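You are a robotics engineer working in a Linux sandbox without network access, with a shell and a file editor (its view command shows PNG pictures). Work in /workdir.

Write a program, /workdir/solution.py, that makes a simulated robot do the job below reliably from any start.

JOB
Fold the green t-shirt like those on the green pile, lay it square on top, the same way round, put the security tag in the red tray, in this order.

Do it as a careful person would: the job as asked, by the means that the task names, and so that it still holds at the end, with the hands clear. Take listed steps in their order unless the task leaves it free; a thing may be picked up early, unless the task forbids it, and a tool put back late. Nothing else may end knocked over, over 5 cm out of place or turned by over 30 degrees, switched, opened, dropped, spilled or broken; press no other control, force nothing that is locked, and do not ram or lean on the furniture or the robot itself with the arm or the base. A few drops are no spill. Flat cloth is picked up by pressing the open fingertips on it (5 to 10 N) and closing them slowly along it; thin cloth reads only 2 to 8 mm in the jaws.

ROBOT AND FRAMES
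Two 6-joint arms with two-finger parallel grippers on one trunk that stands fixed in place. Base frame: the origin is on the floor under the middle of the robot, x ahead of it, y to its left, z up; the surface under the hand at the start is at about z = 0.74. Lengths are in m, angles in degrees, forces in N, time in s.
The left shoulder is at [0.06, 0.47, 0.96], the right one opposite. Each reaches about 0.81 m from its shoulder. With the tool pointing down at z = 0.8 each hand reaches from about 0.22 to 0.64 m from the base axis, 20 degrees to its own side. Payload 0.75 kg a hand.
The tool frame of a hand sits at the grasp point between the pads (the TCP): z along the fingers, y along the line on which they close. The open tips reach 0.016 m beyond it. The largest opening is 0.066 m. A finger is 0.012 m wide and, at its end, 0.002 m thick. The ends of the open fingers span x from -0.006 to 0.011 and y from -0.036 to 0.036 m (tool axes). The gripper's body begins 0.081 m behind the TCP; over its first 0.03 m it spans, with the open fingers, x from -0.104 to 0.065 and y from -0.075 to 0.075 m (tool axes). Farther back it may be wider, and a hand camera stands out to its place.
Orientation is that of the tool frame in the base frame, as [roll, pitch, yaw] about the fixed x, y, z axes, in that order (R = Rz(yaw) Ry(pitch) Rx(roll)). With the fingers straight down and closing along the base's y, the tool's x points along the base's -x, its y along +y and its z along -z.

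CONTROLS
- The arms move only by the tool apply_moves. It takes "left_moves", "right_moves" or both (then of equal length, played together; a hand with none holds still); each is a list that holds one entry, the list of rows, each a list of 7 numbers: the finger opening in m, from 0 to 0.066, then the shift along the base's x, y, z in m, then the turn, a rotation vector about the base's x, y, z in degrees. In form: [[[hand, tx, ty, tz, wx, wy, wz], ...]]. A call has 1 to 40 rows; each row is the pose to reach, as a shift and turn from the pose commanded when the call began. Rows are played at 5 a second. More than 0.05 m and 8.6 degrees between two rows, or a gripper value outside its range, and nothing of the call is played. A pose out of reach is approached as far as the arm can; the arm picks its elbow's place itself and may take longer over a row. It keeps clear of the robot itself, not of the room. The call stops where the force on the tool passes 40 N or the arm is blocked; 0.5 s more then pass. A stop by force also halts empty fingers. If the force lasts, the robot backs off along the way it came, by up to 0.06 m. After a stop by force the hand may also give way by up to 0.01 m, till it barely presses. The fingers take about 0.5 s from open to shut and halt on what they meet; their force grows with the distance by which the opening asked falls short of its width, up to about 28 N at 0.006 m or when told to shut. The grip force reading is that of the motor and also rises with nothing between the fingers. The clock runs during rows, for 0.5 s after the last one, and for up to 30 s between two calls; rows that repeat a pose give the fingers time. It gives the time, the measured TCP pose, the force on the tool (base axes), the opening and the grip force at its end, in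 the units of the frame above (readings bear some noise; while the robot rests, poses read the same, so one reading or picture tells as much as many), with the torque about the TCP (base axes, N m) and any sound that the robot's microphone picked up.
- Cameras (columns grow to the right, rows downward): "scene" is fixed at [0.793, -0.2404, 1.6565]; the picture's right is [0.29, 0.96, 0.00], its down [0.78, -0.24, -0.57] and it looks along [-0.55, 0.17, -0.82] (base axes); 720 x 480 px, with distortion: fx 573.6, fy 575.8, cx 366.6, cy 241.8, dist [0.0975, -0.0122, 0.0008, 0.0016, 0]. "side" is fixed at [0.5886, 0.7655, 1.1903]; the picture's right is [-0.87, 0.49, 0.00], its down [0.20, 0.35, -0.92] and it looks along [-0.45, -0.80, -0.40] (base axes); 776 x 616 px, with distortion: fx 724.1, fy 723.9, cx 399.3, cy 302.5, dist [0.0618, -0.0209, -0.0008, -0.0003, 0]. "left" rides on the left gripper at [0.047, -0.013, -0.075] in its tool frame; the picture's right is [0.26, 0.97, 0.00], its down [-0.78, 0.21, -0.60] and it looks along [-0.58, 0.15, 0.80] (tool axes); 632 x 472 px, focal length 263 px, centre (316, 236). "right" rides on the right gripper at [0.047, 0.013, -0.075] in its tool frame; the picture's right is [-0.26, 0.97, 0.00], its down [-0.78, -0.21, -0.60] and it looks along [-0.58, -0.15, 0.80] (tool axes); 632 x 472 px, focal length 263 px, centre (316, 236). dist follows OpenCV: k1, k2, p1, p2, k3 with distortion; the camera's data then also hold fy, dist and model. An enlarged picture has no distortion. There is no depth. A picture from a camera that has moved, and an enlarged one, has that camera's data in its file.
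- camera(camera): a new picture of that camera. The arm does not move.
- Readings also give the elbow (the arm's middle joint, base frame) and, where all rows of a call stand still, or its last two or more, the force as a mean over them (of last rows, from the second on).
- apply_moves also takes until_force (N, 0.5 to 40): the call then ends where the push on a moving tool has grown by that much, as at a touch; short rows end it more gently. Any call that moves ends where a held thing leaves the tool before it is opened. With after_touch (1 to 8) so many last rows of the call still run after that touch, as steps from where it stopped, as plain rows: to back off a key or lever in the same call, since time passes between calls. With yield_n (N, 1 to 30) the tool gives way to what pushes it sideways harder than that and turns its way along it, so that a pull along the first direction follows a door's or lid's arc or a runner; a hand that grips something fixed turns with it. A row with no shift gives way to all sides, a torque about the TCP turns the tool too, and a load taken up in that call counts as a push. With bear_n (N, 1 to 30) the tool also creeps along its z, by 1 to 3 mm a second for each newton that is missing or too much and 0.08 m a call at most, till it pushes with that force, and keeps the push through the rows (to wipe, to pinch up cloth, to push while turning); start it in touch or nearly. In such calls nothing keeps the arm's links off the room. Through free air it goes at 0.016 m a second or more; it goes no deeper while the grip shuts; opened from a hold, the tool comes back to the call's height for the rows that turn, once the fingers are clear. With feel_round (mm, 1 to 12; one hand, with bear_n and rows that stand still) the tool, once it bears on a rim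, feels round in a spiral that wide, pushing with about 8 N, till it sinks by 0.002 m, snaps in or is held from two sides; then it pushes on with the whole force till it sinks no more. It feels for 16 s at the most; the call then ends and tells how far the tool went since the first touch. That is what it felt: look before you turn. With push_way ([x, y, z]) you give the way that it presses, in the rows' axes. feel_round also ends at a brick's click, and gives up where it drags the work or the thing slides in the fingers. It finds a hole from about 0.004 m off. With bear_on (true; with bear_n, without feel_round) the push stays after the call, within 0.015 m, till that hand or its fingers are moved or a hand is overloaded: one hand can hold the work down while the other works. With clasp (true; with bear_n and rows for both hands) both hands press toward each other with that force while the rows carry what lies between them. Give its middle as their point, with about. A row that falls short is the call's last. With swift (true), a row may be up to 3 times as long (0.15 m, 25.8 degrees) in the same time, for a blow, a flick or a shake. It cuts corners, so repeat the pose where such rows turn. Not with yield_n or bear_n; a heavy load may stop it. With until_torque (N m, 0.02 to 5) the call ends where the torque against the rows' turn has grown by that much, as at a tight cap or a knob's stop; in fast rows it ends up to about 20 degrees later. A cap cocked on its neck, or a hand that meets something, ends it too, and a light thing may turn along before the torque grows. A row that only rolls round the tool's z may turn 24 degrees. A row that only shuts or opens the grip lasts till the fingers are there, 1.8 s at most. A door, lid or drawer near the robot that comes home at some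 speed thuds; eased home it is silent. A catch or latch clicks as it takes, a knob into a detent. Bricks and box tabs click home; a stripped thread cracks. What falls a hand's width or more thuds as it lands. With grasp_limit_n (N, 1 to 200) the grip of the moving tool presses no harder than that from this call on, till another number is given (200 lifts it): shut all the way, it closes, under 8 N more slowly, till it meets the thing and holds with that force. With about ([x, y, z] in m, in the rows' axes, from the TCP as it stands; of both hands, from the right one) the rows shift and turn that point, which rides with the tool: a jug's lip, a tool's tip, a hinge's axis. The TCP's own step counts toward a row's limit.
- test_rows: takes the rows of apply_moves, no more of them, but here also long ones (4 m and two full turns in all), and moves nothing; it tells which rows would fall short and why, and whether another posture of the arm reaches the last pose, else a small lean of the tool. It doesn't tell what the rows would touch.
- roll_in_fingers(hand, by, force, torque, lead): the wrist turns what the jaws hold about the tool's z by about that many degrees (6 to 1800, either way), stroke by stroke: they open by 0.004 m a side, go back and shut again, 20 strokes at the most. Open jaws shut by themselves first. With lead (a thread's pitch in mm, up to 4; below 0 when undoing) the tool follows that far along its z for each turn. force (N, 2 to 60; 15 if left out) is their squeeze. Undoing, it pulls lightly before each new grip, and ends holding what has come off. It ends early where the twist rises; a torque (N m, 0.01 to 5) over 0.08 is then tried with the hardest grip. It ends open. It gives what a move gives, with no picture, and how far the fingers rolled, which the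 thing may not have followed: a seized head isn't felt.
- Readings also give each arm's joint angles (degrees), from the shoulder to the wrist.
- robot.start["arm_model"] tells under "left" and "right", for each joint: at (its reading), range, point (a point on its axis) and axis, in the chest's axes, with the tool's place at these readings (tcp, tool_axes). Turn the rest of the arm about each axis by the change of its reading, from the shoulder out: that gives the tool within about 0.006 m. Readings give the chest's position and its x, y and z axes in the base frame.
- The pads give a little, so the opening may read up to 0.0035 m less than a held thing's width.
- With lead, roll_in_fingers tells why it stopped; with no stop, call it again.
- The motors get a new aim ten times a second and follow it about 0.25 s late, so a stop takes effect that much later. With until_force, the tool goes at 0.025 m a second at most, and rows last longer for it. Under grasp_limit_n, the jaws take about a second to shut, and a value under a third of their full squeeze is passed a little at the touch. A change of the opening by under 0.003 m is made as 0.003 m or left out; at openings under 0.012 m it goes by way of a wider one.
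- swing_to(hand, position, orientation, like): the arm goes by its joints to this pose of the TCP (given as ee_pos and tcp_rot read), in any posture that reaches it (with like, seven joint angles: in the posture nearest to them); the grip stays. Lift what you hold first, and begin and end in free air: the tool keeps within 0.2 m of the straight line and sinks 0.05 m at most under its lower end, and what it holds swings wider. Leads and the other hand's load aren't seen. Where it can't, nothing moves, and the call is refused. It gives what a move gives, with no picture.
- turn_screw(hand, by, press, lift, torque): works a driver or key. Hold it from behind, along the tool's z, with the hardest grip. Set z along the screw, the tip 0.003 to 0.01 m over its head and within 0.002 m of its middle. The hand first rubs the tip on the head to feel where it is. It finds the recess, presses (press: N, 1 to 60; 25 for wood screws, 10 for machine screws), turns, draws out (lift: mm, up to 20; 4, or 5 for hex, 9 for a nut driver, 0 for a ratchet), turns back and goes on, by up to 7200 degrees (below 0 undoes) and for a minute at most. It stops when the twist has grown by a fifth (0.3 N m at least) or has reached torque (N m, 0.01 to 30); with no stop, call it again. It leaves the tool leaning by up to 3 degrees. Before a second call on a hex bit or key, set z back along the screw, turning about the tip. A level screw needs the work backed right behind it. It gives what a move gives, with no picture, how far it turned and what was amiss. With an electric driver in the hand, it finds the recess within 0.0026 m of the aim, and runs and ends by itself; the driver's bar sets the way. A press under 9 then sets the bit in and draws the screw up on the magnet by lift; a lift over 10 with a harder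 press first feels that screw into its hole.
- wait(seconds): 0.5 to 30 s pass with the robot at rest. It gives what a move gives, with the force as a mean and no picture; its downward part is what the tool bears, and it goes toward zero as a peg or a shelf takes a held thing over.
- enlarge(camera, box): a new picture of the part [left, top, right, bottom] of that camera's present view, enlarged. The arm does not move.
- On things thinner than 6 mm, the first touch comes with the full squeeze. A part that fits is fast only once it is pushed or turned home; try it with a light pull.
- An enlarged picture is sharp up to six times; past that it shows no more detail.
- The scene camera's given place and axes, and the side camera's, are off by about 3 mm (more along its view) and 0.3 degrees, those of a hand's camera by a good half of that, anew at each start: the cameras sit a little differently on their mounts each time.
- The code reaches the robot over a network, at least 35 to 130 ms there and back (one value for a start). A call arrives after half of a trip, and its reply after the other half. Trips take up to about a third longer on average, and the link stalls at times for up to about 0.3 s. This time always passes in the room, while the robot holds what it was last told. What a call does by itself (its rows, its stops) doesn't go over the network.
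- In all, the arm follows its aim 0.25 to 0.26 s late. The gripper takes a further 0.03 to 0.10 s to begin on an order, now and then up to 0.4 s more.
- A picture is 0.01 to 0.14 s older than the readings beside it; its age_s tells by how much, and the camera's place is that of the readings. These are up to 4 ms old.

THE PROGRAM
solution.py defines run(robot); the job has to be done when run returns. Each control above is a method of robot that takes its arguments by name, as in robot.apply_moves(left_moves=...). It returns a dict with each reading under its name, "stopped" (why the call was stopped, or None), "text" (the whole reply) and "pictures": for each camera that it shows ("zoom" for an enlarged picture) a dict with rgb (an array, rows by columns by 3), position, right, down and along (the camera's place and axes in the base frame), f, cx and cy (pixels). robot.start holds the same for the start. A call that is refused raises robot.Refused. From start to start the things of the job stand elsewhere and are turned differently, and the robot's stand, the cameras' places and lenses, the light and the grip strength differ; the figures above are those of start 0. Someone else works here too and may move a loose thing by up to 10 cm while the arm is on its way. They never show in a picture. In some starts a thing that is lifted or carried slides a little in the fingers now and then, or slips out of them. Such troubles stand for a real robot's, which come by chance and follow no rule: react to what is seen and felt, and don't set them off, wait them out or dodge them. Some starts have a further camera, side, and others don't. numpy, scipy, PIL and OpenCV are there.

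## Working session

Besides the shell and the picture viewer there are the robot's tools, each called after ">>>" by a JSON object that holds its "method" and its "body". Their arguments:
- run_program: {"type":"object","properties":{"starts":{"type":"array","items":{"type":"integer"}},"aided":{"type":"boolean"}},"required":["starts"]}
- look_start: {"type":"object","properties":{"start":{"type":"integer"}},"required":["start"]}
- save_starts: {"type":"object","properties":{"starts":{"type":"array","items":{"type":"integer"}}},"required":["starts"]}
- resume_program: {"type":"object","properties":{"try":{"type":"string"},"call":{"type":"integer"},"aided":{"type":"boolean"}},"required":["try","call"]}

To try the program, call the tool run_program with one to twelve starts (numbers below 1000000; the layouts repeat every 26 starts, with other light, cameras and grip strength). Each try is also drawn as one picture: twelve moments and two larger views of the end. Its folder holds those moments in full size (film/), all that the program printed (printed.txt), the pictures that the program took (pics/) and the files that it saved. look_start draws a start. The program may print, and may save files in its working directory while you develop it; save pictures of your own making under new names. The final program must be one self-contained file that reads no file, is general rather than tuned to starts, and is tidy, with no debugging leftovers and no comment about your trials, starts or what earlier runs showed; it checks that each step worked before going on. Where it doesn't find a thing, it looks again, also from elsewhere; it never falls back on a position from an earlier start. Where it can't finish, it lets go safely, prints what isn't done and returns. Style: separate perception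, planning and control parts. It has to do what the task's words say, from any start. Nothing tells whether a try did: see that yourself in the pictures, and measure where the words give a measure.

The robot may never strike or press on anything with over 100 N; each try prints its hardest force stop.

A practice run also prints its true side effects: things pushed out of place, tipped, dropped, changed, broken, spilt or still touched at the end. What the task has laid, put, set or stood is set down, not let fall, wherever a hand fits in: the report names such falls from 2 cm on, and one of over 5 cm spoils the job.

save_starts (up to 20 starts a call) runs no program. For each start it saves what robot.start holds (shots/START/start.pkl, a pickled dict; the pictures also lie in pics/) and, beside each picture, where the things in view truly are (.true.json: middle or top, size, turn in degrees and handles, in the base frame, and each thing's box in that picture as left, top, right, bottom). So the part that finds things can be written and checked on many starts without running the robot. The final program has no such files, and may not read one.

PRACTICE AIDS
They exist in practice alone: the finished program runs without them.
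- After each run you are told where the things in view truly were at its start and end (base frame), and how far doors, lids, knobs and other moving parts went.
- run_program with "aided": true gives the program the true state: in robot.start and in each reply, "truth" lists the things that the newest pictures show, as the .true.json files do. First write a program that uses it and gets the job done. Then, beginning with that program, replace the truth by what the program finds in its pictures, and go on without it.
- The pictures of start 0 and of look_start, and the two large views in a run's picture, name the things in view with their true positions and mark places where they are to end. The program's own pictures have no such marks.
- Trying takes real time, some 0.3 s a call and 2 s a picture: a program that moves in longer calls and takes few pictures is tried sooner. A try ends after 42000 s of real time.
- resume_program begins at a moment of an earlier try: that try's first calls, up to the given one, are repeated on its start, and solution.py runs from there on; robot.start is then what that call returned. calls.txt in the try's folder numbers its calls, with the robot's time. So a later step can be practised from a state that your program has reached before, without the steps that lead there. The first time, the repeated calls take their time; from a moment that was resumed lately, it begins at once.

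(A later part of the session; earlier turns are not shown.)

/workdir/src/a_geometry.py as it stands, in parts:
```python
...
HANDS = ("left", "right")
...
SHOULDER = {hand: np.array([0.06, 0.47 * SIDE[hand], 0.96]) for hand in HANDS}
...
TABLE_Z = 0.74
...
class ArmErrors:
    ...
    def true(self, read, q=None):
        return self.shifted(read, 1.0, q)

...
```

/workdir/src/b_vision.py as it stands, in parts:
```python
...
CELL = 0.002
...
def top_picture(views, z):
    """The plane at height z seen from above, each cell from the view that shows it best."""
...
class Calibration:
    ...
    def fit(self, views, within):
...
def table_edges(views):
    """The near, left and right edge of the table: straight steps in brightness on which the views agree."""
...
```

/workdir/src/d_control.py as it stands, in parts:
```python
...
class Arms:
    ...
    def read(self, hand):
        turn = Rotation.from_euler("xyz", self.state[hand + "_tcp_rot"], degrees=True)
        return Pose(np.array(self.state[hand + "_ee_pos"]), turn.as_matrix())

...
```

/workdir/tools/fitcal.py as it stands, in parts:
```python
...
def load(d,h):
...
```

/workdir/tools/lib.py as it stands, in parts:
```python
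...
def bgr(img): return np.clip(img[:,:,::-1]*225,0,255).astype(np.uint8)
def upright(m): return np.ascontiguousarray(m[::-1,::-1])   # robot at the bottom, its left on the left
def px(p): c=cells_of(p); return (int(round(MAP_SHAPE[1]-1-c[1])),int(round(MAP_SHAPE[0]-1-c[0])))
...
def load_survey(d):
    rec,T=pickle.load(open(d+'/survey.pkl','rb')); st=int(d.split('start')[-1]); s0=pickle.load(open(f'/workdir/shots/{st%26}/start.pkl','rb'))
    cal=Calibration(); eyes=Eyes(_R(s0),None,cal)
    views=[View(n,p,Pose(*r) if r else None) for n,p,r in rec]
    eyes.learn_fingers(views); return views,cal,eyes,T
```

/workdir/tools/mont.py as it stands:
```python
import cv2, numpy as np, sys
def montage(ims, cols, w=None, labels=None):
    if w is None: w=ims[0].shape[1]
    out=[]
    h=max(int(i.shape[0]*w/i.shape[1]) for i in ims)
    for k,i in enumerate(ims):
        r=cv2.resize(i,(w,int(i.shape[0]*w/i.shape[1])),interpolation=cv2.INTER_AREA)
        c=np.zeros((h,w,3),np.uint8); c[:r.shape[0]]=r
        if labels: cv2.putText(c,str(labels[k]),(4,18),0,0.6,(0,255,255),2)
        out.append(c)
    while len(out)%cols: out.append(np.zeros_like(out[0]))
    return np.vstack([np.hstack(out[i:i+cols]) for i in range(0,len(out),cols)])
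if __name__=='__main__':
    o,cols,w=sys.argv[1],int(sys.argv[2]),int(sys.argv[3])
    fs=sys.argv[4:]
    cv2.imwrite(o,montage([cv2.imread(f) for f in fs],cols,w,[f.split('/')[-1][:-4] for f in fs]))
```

```bash
cd /workdir && cat src/c_plan.py src/d_control.py dev/dbg.py dev/common.py dev/e4.py tools/show.py tools/lib.py tools/build.py
```

```text
# ======================================================================
# Planning: postures
# ======================================================================

def looking(hand, position, target, yaw):
    """The tool pose at a position that has a target in the clear part of its camera's picture."""
    sight = np.asarray(target) - position
    lean = np.degrees(np.arctan2(np.hypot(sight[0], sight[1]), -sight[2]))
    return Pose(np.asarray(position, float), tool(yaw, lean, bearing(sight)) @ rot_y(3.0))


def survey_poses(hand):
    """Varied postures from which a hand's camera sees the table."""
    side = SIDE[hand]
    places = (((0.34, 0.16, 1.17), (0.42, 0.05), 0), ((0.30, 0.34, 1.12), (0.48, 0.15), -35),
              ((0.34, 0.52, 1.15), (0.38, 0.35), 10), ((0.52, 0.46, 1.12), (0.60, 0.42), 0),
              ((0.50, 0.26, 1.06), (0.47, 0.28), -45), ((0.40, 0.30, 1.05), (0.38, 0.12), 25),
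              ((0.45, 0.17, 1.15), (0.62, 0.08), 0))
    return [looking(hand, np.array([p[0], side * p[1], p[2]]), at((t[0], side * t[1]), TABLE_Z), side * yaw)
            for p, t, yaw in places]


def tip_pose(tip, R):
    return Pose(np.asarray(tip, float) - TIP * R[:, 2], R)


def pinch_posture(hand, spot, closing=None, slack=90.0, z=TABLE_Z, most_lean=45.0):
    """(cost, yaw, lean) that puts both fingertips on a spot, closing within slack of a heading; or None."""
    outward = heading(hand, spot)
    closing = outward + 90.0 if closing is None else closing
    options = []
    for yaw in outward + np.arange(-120.0, 120.1, 10.0):
        off = abs((yaw - closing) % 180.0 - 90.0)
        if off > slack + 5.0:
            continue
        for lean in np.arange(-30.0, most_lean + 0.1, 5.0):
            options.append((abs(lean - 5.0) / 20.0 + off / max(slack, 20.0) + abs(yaw - outward) / 150.0, yaw, lean))
    for cost, yaw, lean in sorted(options):
        R = tool(yaw, lean)
        if min(leeway(hand, tip_pose(at(spot, height), R)) for height in (z - 0.004, z + 0.06)) > 1.0:
            return cost, yaw, lean
    return None


def carrying(hand, tip, yaw, lean):
    """The tool pose with its fingertips at a point, at or near a yaw and a lean, as the reach allows."""
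    outward = heading(hand, tip)
    options = sorted((abs(more) + abs(tilt) * 0.7, more, tilt) for more in (0, 15, 30, 45, 60)
                     for tilt in np.arange(-40.0, 100.0, 5.0))
    for _, more, tilt in options:
        turned = yaw + np.clip(wrap(outward - yaw), -more, more)
        pose = tip_pose(tip, tool(turned, lean + tilt))
        if leeway(hand, pose) > 2.0:
            return pose
    return None


# ======================================================================
# Control: the arms and the cameras
# ======================================================================

Step = namedtuple("Step", "p R grip speed", defaults=(None, None, None, 0.24))
ROW_TIME = 0.2


class Arms:
    """Moves the hands to true poses and keeps track of what they were last told."""

    def __init__(self, robot, calibration):
        self.robot, self.calibration = robot, calibration
        self.state = robot.start
        self.aim = {hand: self.read(hand) for hand in HANDS}
        self.grip = {hand: OPEN for hand in HANDS}

    def read(self, hand):
        turn = Rotation.from_euler("xyz", self.state[hand + "_tcp_rot"], degrees=True)
        return Pose(np.array(self.state[hand + "_ee_pos"]), turn.as_matrix())

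    def pose(self, hand):
        return self.calibration.arms[hand].true(self.read(hand))

    def goal(self, hand):
        return self.calibration.arms[hand].true(self.aim[hand])

    def tip(self, hand):
        pose = self.pose(hand)
        return pose.p + TIP * pose.R[:, 2]

    def width(self, hand):
        return self.state[hand + "_width"]

    def rows(self, steps):
        """Read-frame poses and openings, row by row, for lists of steps that the hands take together."""
        poses = {hand: self.goal(hand) for hand in steps}
        rows = {hand: [] for hand in steps}
        for together in zip(*steps.values()):
            count, legs = 1, {}
            for hand, step in zip(steps, together):
                start = poses[hand]
                end = Pose(start.p if step.p is None else np.asarray(step.p, float),
                           start.R if step.R is None else step.R)
                turn = turn_vector(end.R @ start.R.T)
                count = max(count, distance(end.p, start.p) / (step.speed * ROW_TIME), np.linalg.norm(turn) / 7.8)
                legs[hand], poses[hand] = (start, end.p - start.p, turn), end
                if step.grip is not None:
                    self.grip[hand] = step.grip
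            count = int(np.ceil(count - 1e-6))
            for hand, (start, shift, turn) in legs.items():
                for part in np.arange(1, count + 1) / count:
                    pose = Pose(start.p + shift * part, turn_matrix(turn * part) @ start.R)
                    rows[hand].append((self.calibration.arms[hand].read(pose), self.grip[hand]))
        return self.spaced(rows)

    def spaced(self, rows):
        """The same rows, with more between those that lie too far apart."""
        result = {hand: [] for hand in rows}
        last = {hand: self.aim[hand] for hand in rows}
        for together in zip(*rows.values()):
            legs = {hand: (pose.p - last[hand].p, turn_vector(pose.R @ last[hand].R.T), grip)
                    for hand, (pose, grip) in zip(rows, together)}
            count = max(int(max(np.linalg.norm(shift) / 0.0498, np.linalg.norm(turn) / 8.5)) + 1
                        for shift, turn, _ in legs.values())
            for hand, (shift, turn, grip) in legs.items():
                result[hand] += [(Pose(last[hand].p + shift * part, turn_matrix(turn * part) @ last[hand].R), grip)
                                 for part in np.arange(1, count + 1) / count]
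                last[hand] = result[hand][-1][0]
        return result

    def move(self, steps, **options):
        """Plays {hand: [Step, ...]}; returns why it stopped, or None."""
        rows = self.rows(steps)
        for first in range(0, len(next(iter(rows.values()))), 40):
            moves = {hand + "_moves": [[[float(grip), *map(float, pose.p - self.aim[hand].p),
                                         *map(float, turn_vector(pose.R @ self.aim[hand].R.T))]
                                        for pose, grip in rows[hand][first:first + 40]]] for hand in rows}
            self.state = self.robot.apply_moves(**moves, **options)
            lost = self.state["stopped"] or "bear_n" in options
            for hand in rows:
                self.aim[hand] = rows[hand][first:first + 40][-1][0]
                self.take_up(hand, 1.0 if lost else 0.4)
            if self.state["stopped"]:
                break
        return self.state["stopped"]

    def take_up(self, hand, share):
        """Moves the pose that a hand is believed to be told toward the one that it reads."""
        aim, read = self.aim[hand], self.read(hand)
        self.aim[hand] = Pose(aim.p + share * (read.p - aim.p),
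                              turn_matrix(share * turn_vector(read.R @ aim.R.T)) @ aim.R)

    def go(self, hand, *steps, **options):
        return self.move({hand: list(steps)}, **options)


class Eyes:
    """Takes pictures and gives them their true camera poses."""

    def __init__(self, robot, arms, calibration):
        self.robot, self.arms, self.calibration = robot, arms, calibration
        self.fixed = [name for name in ("scene", "side") if name in robot.start["pictures"]]
        self.fingers = {}

    def view(self, name):
        picture = self.robot.camera(camera=name)["pictures"][name]
        view = View(name, picture, self.arms.read(name) if name in HANDS else None)
        view.pose = self.calibration.camera(view)
        if name in self.fingers:
            view.hide(self.fingers[name])
        return view

    def learn_fingers(self, views):
        """The open fingers are what stays dark in all pictures of a hand's camera."""
        for hand in HANDS:
            own = [view for view in views if view.name == hand]
            dark = np.max([view.image.max(2) for view in own], axis=0) < 0.45
            self.fingers[hand] = grown(opened(dark, 2), 4)
            for view in own:
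                view.hide(self.fingers[hand])
import pickle, time
np.set_printoptions(precision=3, suppress=True, linewidth=200)
class Spy:
    def __init__(s,robot):
        s.r=robot; s.start=robot.start; s.Refused=robot.Refused; s.n=0; s.truth=robot.start.get('truth'); s.t0=time.time(); s.time=robot.start.get('time_s',0)
    def __getattr__(s,name):
        def f(**k):
            r=getattr(s.r,name)(**k); s.n+=1
            if r.get('truth'): s.truth=r['truth']
            s.time=r.get('time_s',s.time); s.last=r
            if r.get('stopped'): trace('STOP',name,r['stopped'])
            return r
        return f
    def shirt(s):
        for t in s.truth or []:
            if t['name']=='green t-shirt': s._s=t
        return getattr(s,'_s',None)
SPY=None
def trace(*a):
    with open('trace.txt','a') as f: print(f'[{SPY.n} {SPY.time:.0f}s {time.time()-SPY.t0:.0f}r]',*a,file=f)
def spy(robot):
    global SPY; SPY=Spy(robot); return SPY
def state(tag,arms):
    t=SPY.shirt()
    trace(tag,*[f"{h[0]}{arms.tip(h)} w{arms.width(h)*1000:.1f}/{arms.state[h+'_gripper_force']:.0f} Fz{arms.state[h+'_wrist_force'][2]}" for h in HANDS],
      *(['\n      own',*t['own_corners'],'neck',t['neck'],'open',t['lies_open'],'top',t['top_z']] if t else []))
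def bgr(img): return np.clip(img[:,:,::-1]*225,0,255).astype(np.uint8)
def upright(m): return np.ascontiguousarray(m[::-1,::-1])
def px(p): c=cells_of(p); return (int(round(MAP_SHAPE[1]-1-c[1])),int(round(MAP_SHAPE[0]-1-c[0])))
NSHOT=[0]
def shot(tag,views,marks=(),lines=()):
    im=upright(bgr(top_picture([v for v in views if v.name in HANDS] or views,TABLE_Z+0.005))).copy(); t=SPY.shirt()
    if t:
        for i,c in enumerate(t['own_corners']+[t['neck']]): cv2.putText(im,'0123n'[i],np.array(px(c[:2]))+[-4,4],0,0.4,(255,0,255),1)
    for m in marks: cv2.circle(im,px(m[:2]),4,(0,0,255),1)
    for l in lines: cv2.polylines(im,[np.array([px(p) for p in l])],True,(255,0,0),1)
    NSHOT[0]+=1; name=f'm{SPY.n:03d}_{tag}'
    cv2.imwrite(name+'.png',im)
    pickle.dump(([(v.name,cv2.imencode('.jpg',np.clip(v.image*200,0,255).astype(np.uint8),[1,97,cv2.IMWRITE_JPEG_SAMPLING_FACTOR,cv2.IMWRITE_JPEG_SAMPLING_FACTOR_444])[1],np.packbits(v.hidden),tuple(v.pose),v.focal,v.centre,v.dist) for v in views],t),open(name+'.pkl','wb'))
def begin(robot):
    robot=spy(robot); cal=Calibration(); arms=Arms(robot,cal); eyes=Eyes(robot,arms,cal); views=[]
    for k,(L,R) in enumerate(zip(survey_poses('left'),survey_poses('right'))):
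        arms.move({'left':[Step(L.p,L.R,OPEN)],'right':[Step(R.p,R.R,OPEN)]})
        views+=[eyes.view(n) for n in HANDS+(tuple(eyes.fixed) if k==3 else ())]
    eyes.learn_fingers(views); cal.fit(views,0.09)
    trace('cal',cal.error,[cal.arms[h].values.tolist() for h in HANDS]); shot('start',views)
    return robot,cal,arms,eyes,views
def S(pose,grip=None,speed=0.24): return Step(pose.p,pose.R,grip,speed)
def pinch(arms,jobs,opening=0.05,force=6):
    """jobs: hand -> (spot,yaw,lean)"""
    arms.move({h:[S(tip_pose(at(s,max(arms.tip(h)[2],TABLE_Z+0.1)*0+TABLE_Z+0.1),tool(y,l)),opening),S(tip_pose(at(s,TABLE_Z+0.04),tool(y,l)))] for h,(s,y,l) in jobs.items()})
    arms.move({h:[S(tip_pose(at(s,TABLE_Z+0.003),tool(y,l)),None,0.12)] for h,(s,y,l) in jobs.items()}); state('down',arms)
    arms.move({h:[Step(grip=g*opening) for g in (1,1,0.75,0.5,0.25,0,0)] for h in jobs},bear_n=force,push_way=[0,0,-1]); state('pinched',arms)
def overview(arms,eyes,tag,hands=HANDS,cy=0.0):
    views=[]
    for px_,tx in ((0.32,0.36),(0.42,0.56),(0.47,0.74)):
        arms.move({h:[Step(p=arms.goal(h).p*[1,1,0]+[0,0,max(arms.goal(h).p[2],0.9)]),S(looking(h,np.array([px_,cy+SIDE[h]*0.2,1.12]),at((tx,cy+SIDE[h]*0.12),TABLE_Z),0),OPEN)] for h in hands})
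        views+=[eyes.view(h) for h in hands]
    views+=[eyes.view('scene')]; shot(tag,views); state(tag,arms); return views
def run(robot):
    robot,cal,arms,eyes,views=begin(robot)
    t=robot.shirt(); c=np.array(t['centre']); oc=np.array(t['own_corners'])
    ang=bearing(oc[2]-oc[0])-85.6; g=(c+rot_z(ang)@[0.062,0.085,0])[:2]
    h='left' if g[1]>-0.02 else 'right'; o=OTHER[h]; sd=SIDE[h]
    P=looking(o,np.array([0.33,-sd*0.33,1.1]),at((0.45,-sd*0.2),TABLE_Z),0); arms.go(o,S(P))
    _,yaw,lean=pinch_posture(h,g)
    pinch(arms,{h:(g,yaw,lean)})
    X=0.46
    C=lambda hh,p,l=30: carrying(hh,np.array(p,float),heading(hh,p),l)
    arms.go(h,S(C(h,at(g,0.9))),S(C(h,(X,-sd*0.1,1.23))),S(C(h,(X,-sd*0.12,1.19))),S(C(h,(X,sd*0.05,0.98))),S(C(h,(X,sd*0.3,0.80)))); state('laid',arms)
    shot('line',[eyes.view(o),eyes.view('scene')])
    oc=np.array(robot.shirt()['own_corners']); g=oc[3][:2]; g=g+0.015*unit(np.array(robot.shirt()['neck'][:2])-g)
    _,yaw,lean=pinch_posture(o,g)
    pinch(arms,{o:(g,yaw,lean)})
    W=0.22
    def both(*ps): arms.move({k:[S(C(k,(x,SIDE[k]*w,z))) for x,w,z in ps] for k in HANDS})
    both((0.46,W-0.02,0.95),(0.5,W-0.02,1.2),(0.55,W,1.2)); state('hang',arms); eyes.view('scene'); eyes.view('side')
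    both((0.72,W,1.2),(0.72,W,1.1),(0.58,W,0.93),(0.33,W,0.76)); state('spread',arms)
    arms.move({k:[Step(grip=0.04),Step(),Step(p=arms.goal(k).p+[0,0,0.1])] for k in HANDS})
    overview(arms,eyes,'flat')
"""show.py run pattern [cols] [width] [x0 x1 y0 y1]: montage of cropped top views"""
import sys,glob,cv2,numpy as np,os
sys.path.insert(0,'/workdir/tools')
from mont import montage
run,pats=sys.argv[1],sys.argv[2].split(',')
cols=int(sys.argv[3]) if len(sys.argv)>3 else 4; w=int(sys.argv[4]) if len(sys.argv)>4 else 450
x0,x1,y0,y1=map(float,sys.argv[5:9]) if len(sys.argv)>8 else (0.14,0.86,-0.45,0.45)
ims=[];lab=[]
for d in sorted(sum([glob.glob(f'/workdir/runs/{r}*' if not r[-1].isdigit() or 'start' not in r else f'/workdir/runs/{r}') for r in run.split(',')],[]),key=lambda d:(d.split('_start')[0],int(d.split('start')[-1]))):
    fs=[]
    for p in pats:
        last=p.endswith('$'); m=sorted(glob.glob(f'{d}/m???_{p.rstrip("$")}.png')); fs+=m[-1:] if last else m
    for f in sorted(set(fs)):
        im=cv2.imread(f); r=lambda x:max(0,469-int((x-0.08)/0.002)); c=lambda y:max(0,859-int((y+0.9)/0.002))
        ims.append(im[r(x1):r(x0),c(y1):c(y0)]); lab.append(d.split('start')[-1]+' '+os.path.basename(f)[1:-4])
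cv2.imwrite('/workdir/view/a.png',montage(ims,cols,w,lab)); print(len(ims))
import glob,sys,pickle,json
sys.path.insert(0,'/workdir/tools')
from mont import montage
for _f in sorted(glob.glob('/workdir/src/*.py')): exec(compile(open(_f).read(),_f,'exec'))
np.set_printoptions(precision=3,suppress=True,linewidth=200)
def bgr(img): return np.clip(img[:,:,::-1]*225,0,255).astype(np.uint8)
def upright(m): return np.ascontiguousarray(m[::-1,::-1])   # robot at the bottom, its left on the left
def px(p): c=cells_of(p); return (int(round(MAP_SHAPE[1]-1-c[1])),int(round(MAP_SHAPE[0]-1-c[0])))
class _R:
    def __init__(s,start): s.start=start
def load_survey(d):
    rec,T=pickle.load(open(d+'/survey.pkl','rb')); st=int(d.split('start')[-1]); s0=pickle.load(open(f'/workdir/shots/{st%26}/start.pkl','rb'))
    cal=Calibration(); eyes=Eyes(_R(s0),None,cal)
    views=[View(n,p,Pose(*r) if r else None) for n,p,r in rec]
    eyes.learn_fingers(views); return views,cal,eyes,T
import sys,glob
s=''.join(open(f).read() for f in sorted(glob.glob('/workdir/src/*.py')))
for f in sys.argv[1:]: s+='\n\n'+open(f).read()
open('/workdir/solution.py','w').write(s); compile(s,'solution.py','exec')
```

View /workdir/start0/pics/000_scene.png

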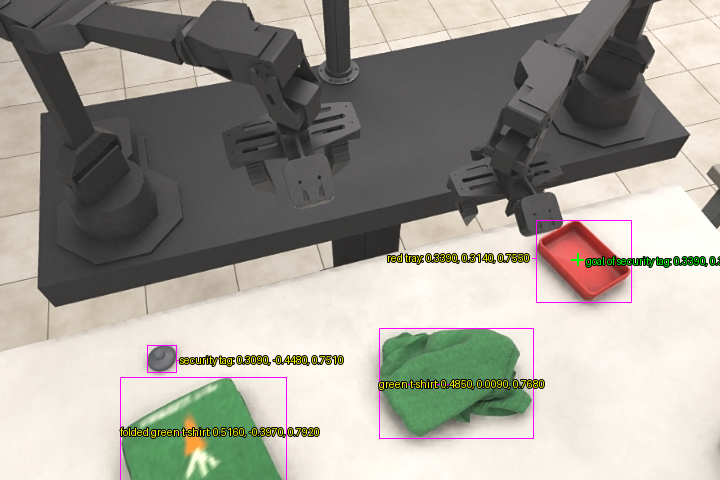

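```bash
cd /workdir && python3 tools/show.py 007 line,flat 4 450 && cat runs/007_start0/trace.txt && cat shots/0/*scene*.true.json | head -c 3500; ls shots/0 runs/007_start0
```

```text
8
[23 15s 21r] cal 0.31208117332732843 [[0.7496023067344312, -0.24470123998071772, 0.0186549768358146, -2.5730887368526956, -0.4013977943558634, 1.2124387904104807, -0.1676067385102288, -0.00399567106156074, -0.0017728118009536745, -0.00011189005023322612, 0.000893409717616997, -0.0028784808054847046], [-1.9851904014266486, -0.6367102526375195, -0.38076594410905656, 5.8123375434062305, 1.7204832357856081, -1.2903715910064864, -0.17305807969199344, 0.12450365427636233, -0.01406211026086545, 0.0020223216131179124, 0.0017731092409875547, 0.0003169955391384946]]
[26 24s 40r] down l[0.547 0.096 0.747] w50.2/0 Fz4.3 r[ 0.337 -0.326  1.088] w66.0/0 Fz3.7 
      own [0.538, -0.048, 0.742] [0.449, -0.013, 0.741] [0.549, 0.068, 0.741] [0.532, 0.027, 0.768] neck [0.521, 0.035, 0.765] open 0.22 top 0.82
[27 27s 107r] pinched l[0.545 0.09  0.746] w3.6/28 Fz9.4 r[ 0.337 -0.326  1.088] w66.0/0 Fz4.0 
      own [0.541, -0.044, 0.742] [0.451, -0.007, 0.741] [0.559, 0.078, 0.741] [0.54, 0.036, 0.769] neck [0.53, 0.045, 0.766] open 0.22 top 0.819
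[28 33s 181r] laid l[0.464 0.305 0.798] w3.6/28 Fz3.3 r[ 0.337 -0.326  1.088] w66.0/0 Fz4.4 
      own [0.51, 0.032, 0.741] [0.437, 0.146, 0.742] [0.47, 0.331, 0.757] [0.399, -0.103, 0.743] neck [0.541, 0.1, 0.742] open 0.41 top 0.821
[32 37s 220r] down l[0.463 0.305 0.797] w3.6/28 Fz2.6 r[ 0.406 -0.094  0.747] w50.2/0 Fz8.1 
      own [0.51, 0.032, 0.741] [0.437, 0.146, 0.742] [0.471, 0.331, 0.756] [0.397, -0.103, 0.742] neck [0.541, 0.1, 0.742] open 0.41 top 0.82
[33 44s 296r] pinched l[0.463 0.305 0.797] w3.6/28 Fz2.1 r[ 0.405 -0.088  0.747] w4.3/5 Fz9.0 
      own [0.51, 0.032, 0.741] [0.437, 0.146, 0.742] [0.471, 0.331, 0.756] [0.4, -0.101, 0.746] neck [0.541, 0.099, 0.742] open 0.41 top 0.82
[34 48s 331r] hang l[0.546 0.214 1.19 ] w3.6/28 Fz-8.2 r[ 0.549 -0.214  1.19 ] w4.3/5 Fz-10.4 
      own [0.56, -0.084, 0.89] [0.564, 0.198, 0.926] [0.542, 0.244, 1.148] [0.549, -0.223, 1.184] neck [0.603, 0.008, 1.092] open 0.2 top 1.212
[37 52s 385r] spread l[0.331 0.221 0.764] w3.6/28 Fz3.1 r[ 0.333 -0.221  0.763] w4.3/5 Fz3.0 
      own [0.596, -0.092, 0.742] [0.564, 0.206, 0.751] [0.367, 0.252, 0.752] [0.329, -0.232, 0.764] neck [0.428, 0.01, 0.747] open 0.63 top 0.787
[48 60s 412r] flat l[0.482 0.197 1.112] w66.0/0 Fz4.0 r[ 0.48  -0.197  1.111] w66.0/0 Fz4.4 
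      own [0.607, -0.098, 0.742] [0.547, 0.203, 0.75] [0.356, 0.223, 0.751] [0.34, -0.243, 0.748] neck [0.438, -0.014, 0.747] open 0.66 top 0.762
runs/007_start0:
calls.txt
film
film.png
m023_start.pkl
m023_start.png
m030_line.pkl
m030_line.png
m048_flat.pkl
m048_flat.png
pics
printed.txt
solution.py
trace.txt

shots/0:
pics
start.pklcat: 'shots/0/*scene*.true.json': No such file or directory
```

View /workdir/view/a.png

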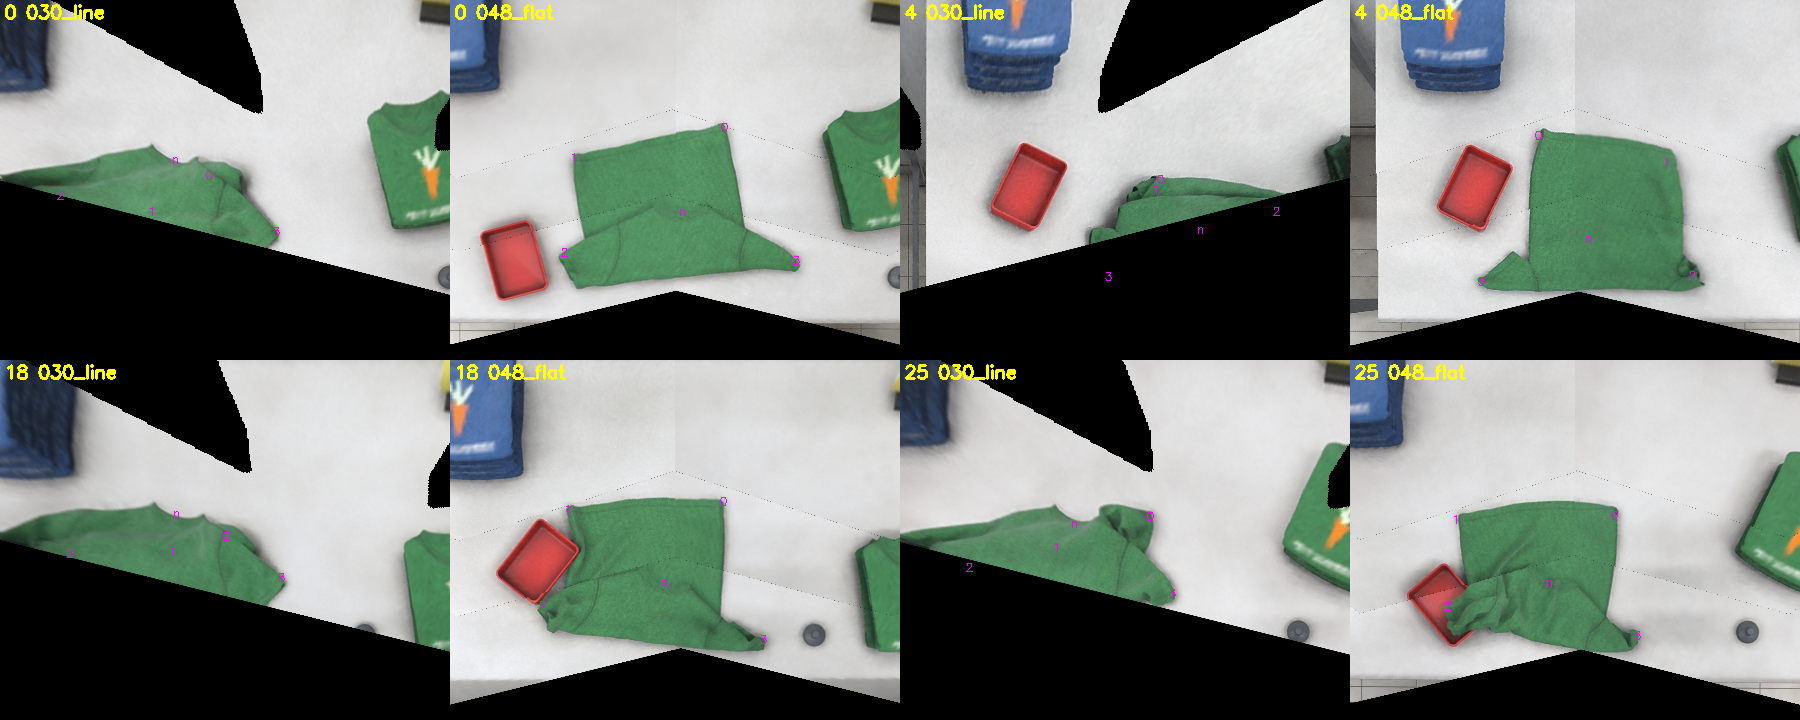

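```bash
cd /workdir && ls shots/0/pics && python3 - <<'E'
import json,glob
d=json.load(open('shots/0/pics/'+[f for f in __import__('os').listdir('shots/0/pics') if 'scene' in f and 'true' in f][0]))
print(json.dumps(d)[:2500])
for s in range(26):
    T={}
    for f in glob.glob(f'shots/{s}/pics/*.true.json'):
        d=json.load(open(f))
        for t in (d if isinstance(d,list) else d.get('things',[])): T.setdefault(t['name'],t)
    print(s,' | '.join(f"{n[:14]} {t.get('centre',t.get('top'))[0]:.2f} {t.get('centre',t.get('top'))[1]:.2f} {t.get('yaw',t.get('turn',0)) or 0:.0f}" for n,t in sorted(T.items()) if ('centre' in t or 'top' in t) and 'goal' not in n))
E
```

```text
000_left.json
000_left.png
000_left.true.json
000_right.json
000_right.png
000_right.true.json
000_scene.json
000_scene.png
000_scene.true.json
000_side.json
000_side.png
000_side.true.json
{"time_s": 0.0, "things": [{"name": "green t-shirt", "centre": [0.485, 0.009, 0.768], "corners": [[0.387, -0.078, 0.744], [0.546, -0.094, 0.757], [0.556, 0.107, 0.755], [0.453, 0.103, 0.783]], "top_z": 0.819, "own_corners": [[0.538, -0.048, 0.742], [0.448, -0.013, 0.741], [0.547, 0.069, 0.741], [0.531, 0.026, 0.777]], "lies_open": 0.22, "neck": [0.521, 0.035, 0.769], "box": [379, 328, 533, 438]}, {"name": "security tag", "centre": [0.309, -0.448, 0.751], "size": [0.046, 0.046, 0.023], "yaw": 12.0, "tilt": 0, "foot_top_z": [0.74, 0.763], "box": [147, 345, 176, 372]}, {"name": "red tray", "top": [0.339, 0.314, 0.744], "size": [0.088, 0.128], "yaw": 105.0}, {"name": "red tray", "centre": [0.339, 0.314, 0.755], "size": [0.1, 0.14, 0.03], "yaw": -75.0, "tilt": 0, "foot_top_z": [0.74, 0.77], "box": [536, 220, 631, 302]}, {"name": "folded green t-shirt", "centre": [0.516, -0.397, 0.792], "size": [0.189, 0.229, 0.021], "yaw":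 -78.0, "tilt": 0, "foot_top_z": [0.782, 0.802], "box": [120, 377, 286, 490]}]}
0 folded green t 0.52 -0.40 -78 | green t-shirt 0.48 0.01 0 | red tray 0.34 0.31 105 | security tag 0.31 -0.45 12
1 green t-shirt 0.40 0.12 0 | red tray 0.41 0.34 103 | security tag 0.37 -0.26 178
2 folded green t 0.57 -0.53 -106 | green t-shirt 0.47 -0.17 0 | red tray 0.49 0.14 120 | security tag 0.32 -0.43 81
3 folded green t 0.50 -0.59 -76 | green t-shirt 0.41 -0.12 0 | red tray 0.35 0.11 69 | security tag 0.33 -0.41 148
4 folded green t 0.49 -0.50 -76 | green t-shirt 0.43 -0.16 0 | red tray 0.48 0.20 64 | security tag 0.27 -0.60 174
5 green t-shirt 0.51 -0.09 0 | red tray 0.42 0.19 83 | security tag 0.30 -0.31 -161
6 folded green t 0.56 -0.21 -71 | green t-shirt 0.47 0.17 0 | red tray 0.49 0.42 79 | security tag 0.28 -0.38 -47
7 folded green t 0.50 -0.47 -74 | green t-shirt 0.42 -0.09 0 | red tray 0.40 0.28 98 | security tag 0.28 -0.29 52
8 folded green t 0.53 -0.17 -99 | green t-shirt 0.49 0.22 0 | red tray 0.50 0.41 112 | security tag 0.48 -0.38 -50
9 folded green t 0.56 -0.50 -110 | green t-shirt 0.51 -0.21 0 | red tray 0.39 0.11 84 | security tag 0.32 -0.51 34
10 folded green t 0.50 -0.31 -69 | green t-shirt 0.39 0.04 0 | red tray 0.42 0.32 60 | security tag 0.30 -0.20 24
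11 green t-shirt 0.52 -0.09 0 | red tray 0.39 0.24 113 | security tag 0.33 -0.28 -108
12 folded green t 0.55 -0.34 -72 | green t-shirt 0.55 0.16 0 | red tray 0.46 0.42 76 | security tag 0.46 -0.17 29
13 folded green t 0.59 -0.43 -101 | green t-shirt 0.48 -0.13 0 | red tray 0.48 0.15 72 | security tag 0.27 -0.41 156
14 folded green t 0.54 -0.50 -79 | green t-shirt 0.42 -0.07 0 | red tray 0.38 0.20 127 | security tag 0.35 -0.37 -168
15 green t-shirt 0.60 -0.10 0 | red tray 0.47 0.25 72 | security tag 0.51 -0.38 -74
16 folded green t 0.42 -0.18 -101 | green t-shirt 0.46 0.15 0 | red tray 0.38 0.36 63 | security tag 0.35 -0.38 173
17 folded green t 0.59 -0.64 -73 | green t-shirt 0.55 -0.18 0 | red tray 0.41 0.15 61 | security tag 0.33 -0.40 85
18 folded green t 0.40 -0.45 -84 | green t-shirt 0.37 0.03 0 | red tray 0.45 0.27 51 | security tag 0.31 -0.28 151
19 green t-shirt 0.46 -0.09 0 | red tray 0.37 0.26 120 | security tag 0.28 -0.28 -111
20 folded green t 0.63 -0.20 -98 | green t-shirt 0.51 0.15 0 | red tray 0.38 0.38 60 | security tag 0.41 -0.15 160
21 folded green t 0.56 -0.39 -115 | green t-shirt 0.49 0.03 0 | red tray 0.34 0.28 106 | security tag 0.34 -0.25 -153
22 folded green t 0.58 -0.39 -95 | green t-shirt 0.43 -0.07 0 | red tray 0.50 0.25 73 | security tag 0.40 -0.48 101
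23 folded green t 0.54 -0.50 -98 | green t-shirt 0.48 -0.19 0 | red tray 0.35 0.06 73 | security tag 0.30 -0.43 156
24 folded green t 0.45 -0.36 -61 | green t-shirt 0.45 0.07 0 | red tray 0.37 0.30 87 | security tag 0.26 -0.44 -49
25 folded green t 0.52 -0.43 -118 | green t-shirt 0.45 0.06 0 | red tray 0.39 0.26 126 | security tag 0.32 -0.34 46
```

```bash
cd /workdir && python3 - <<'E'
exec(open('tools/lib.py').read())
ims=[];lab=[]
for d in sorted(glob.glob('runs/006_*'),key=lambda d:int(d.split('start')[-1])):
    views,cal,eyes,T=load_survey(d); cal.fit(views,0.09)
    e=table_edges(views)
    im=upright(bgr(top_picture([v for v in views if v.name in HANDS],TABLE_Z))).copy()
    for h in HANDS: cv2.circle(im,px(SHOULDER[h][:2]),int(0.70/CELL),(0,0,255),1)
    ims.append(im); lab.append(d.split('start')[-1]+' %.2f %.2f'%e[:2])
cv2.imwrite('view/a.png',montage(ims,3,620,lab))
E
```

```text
(no output)
```

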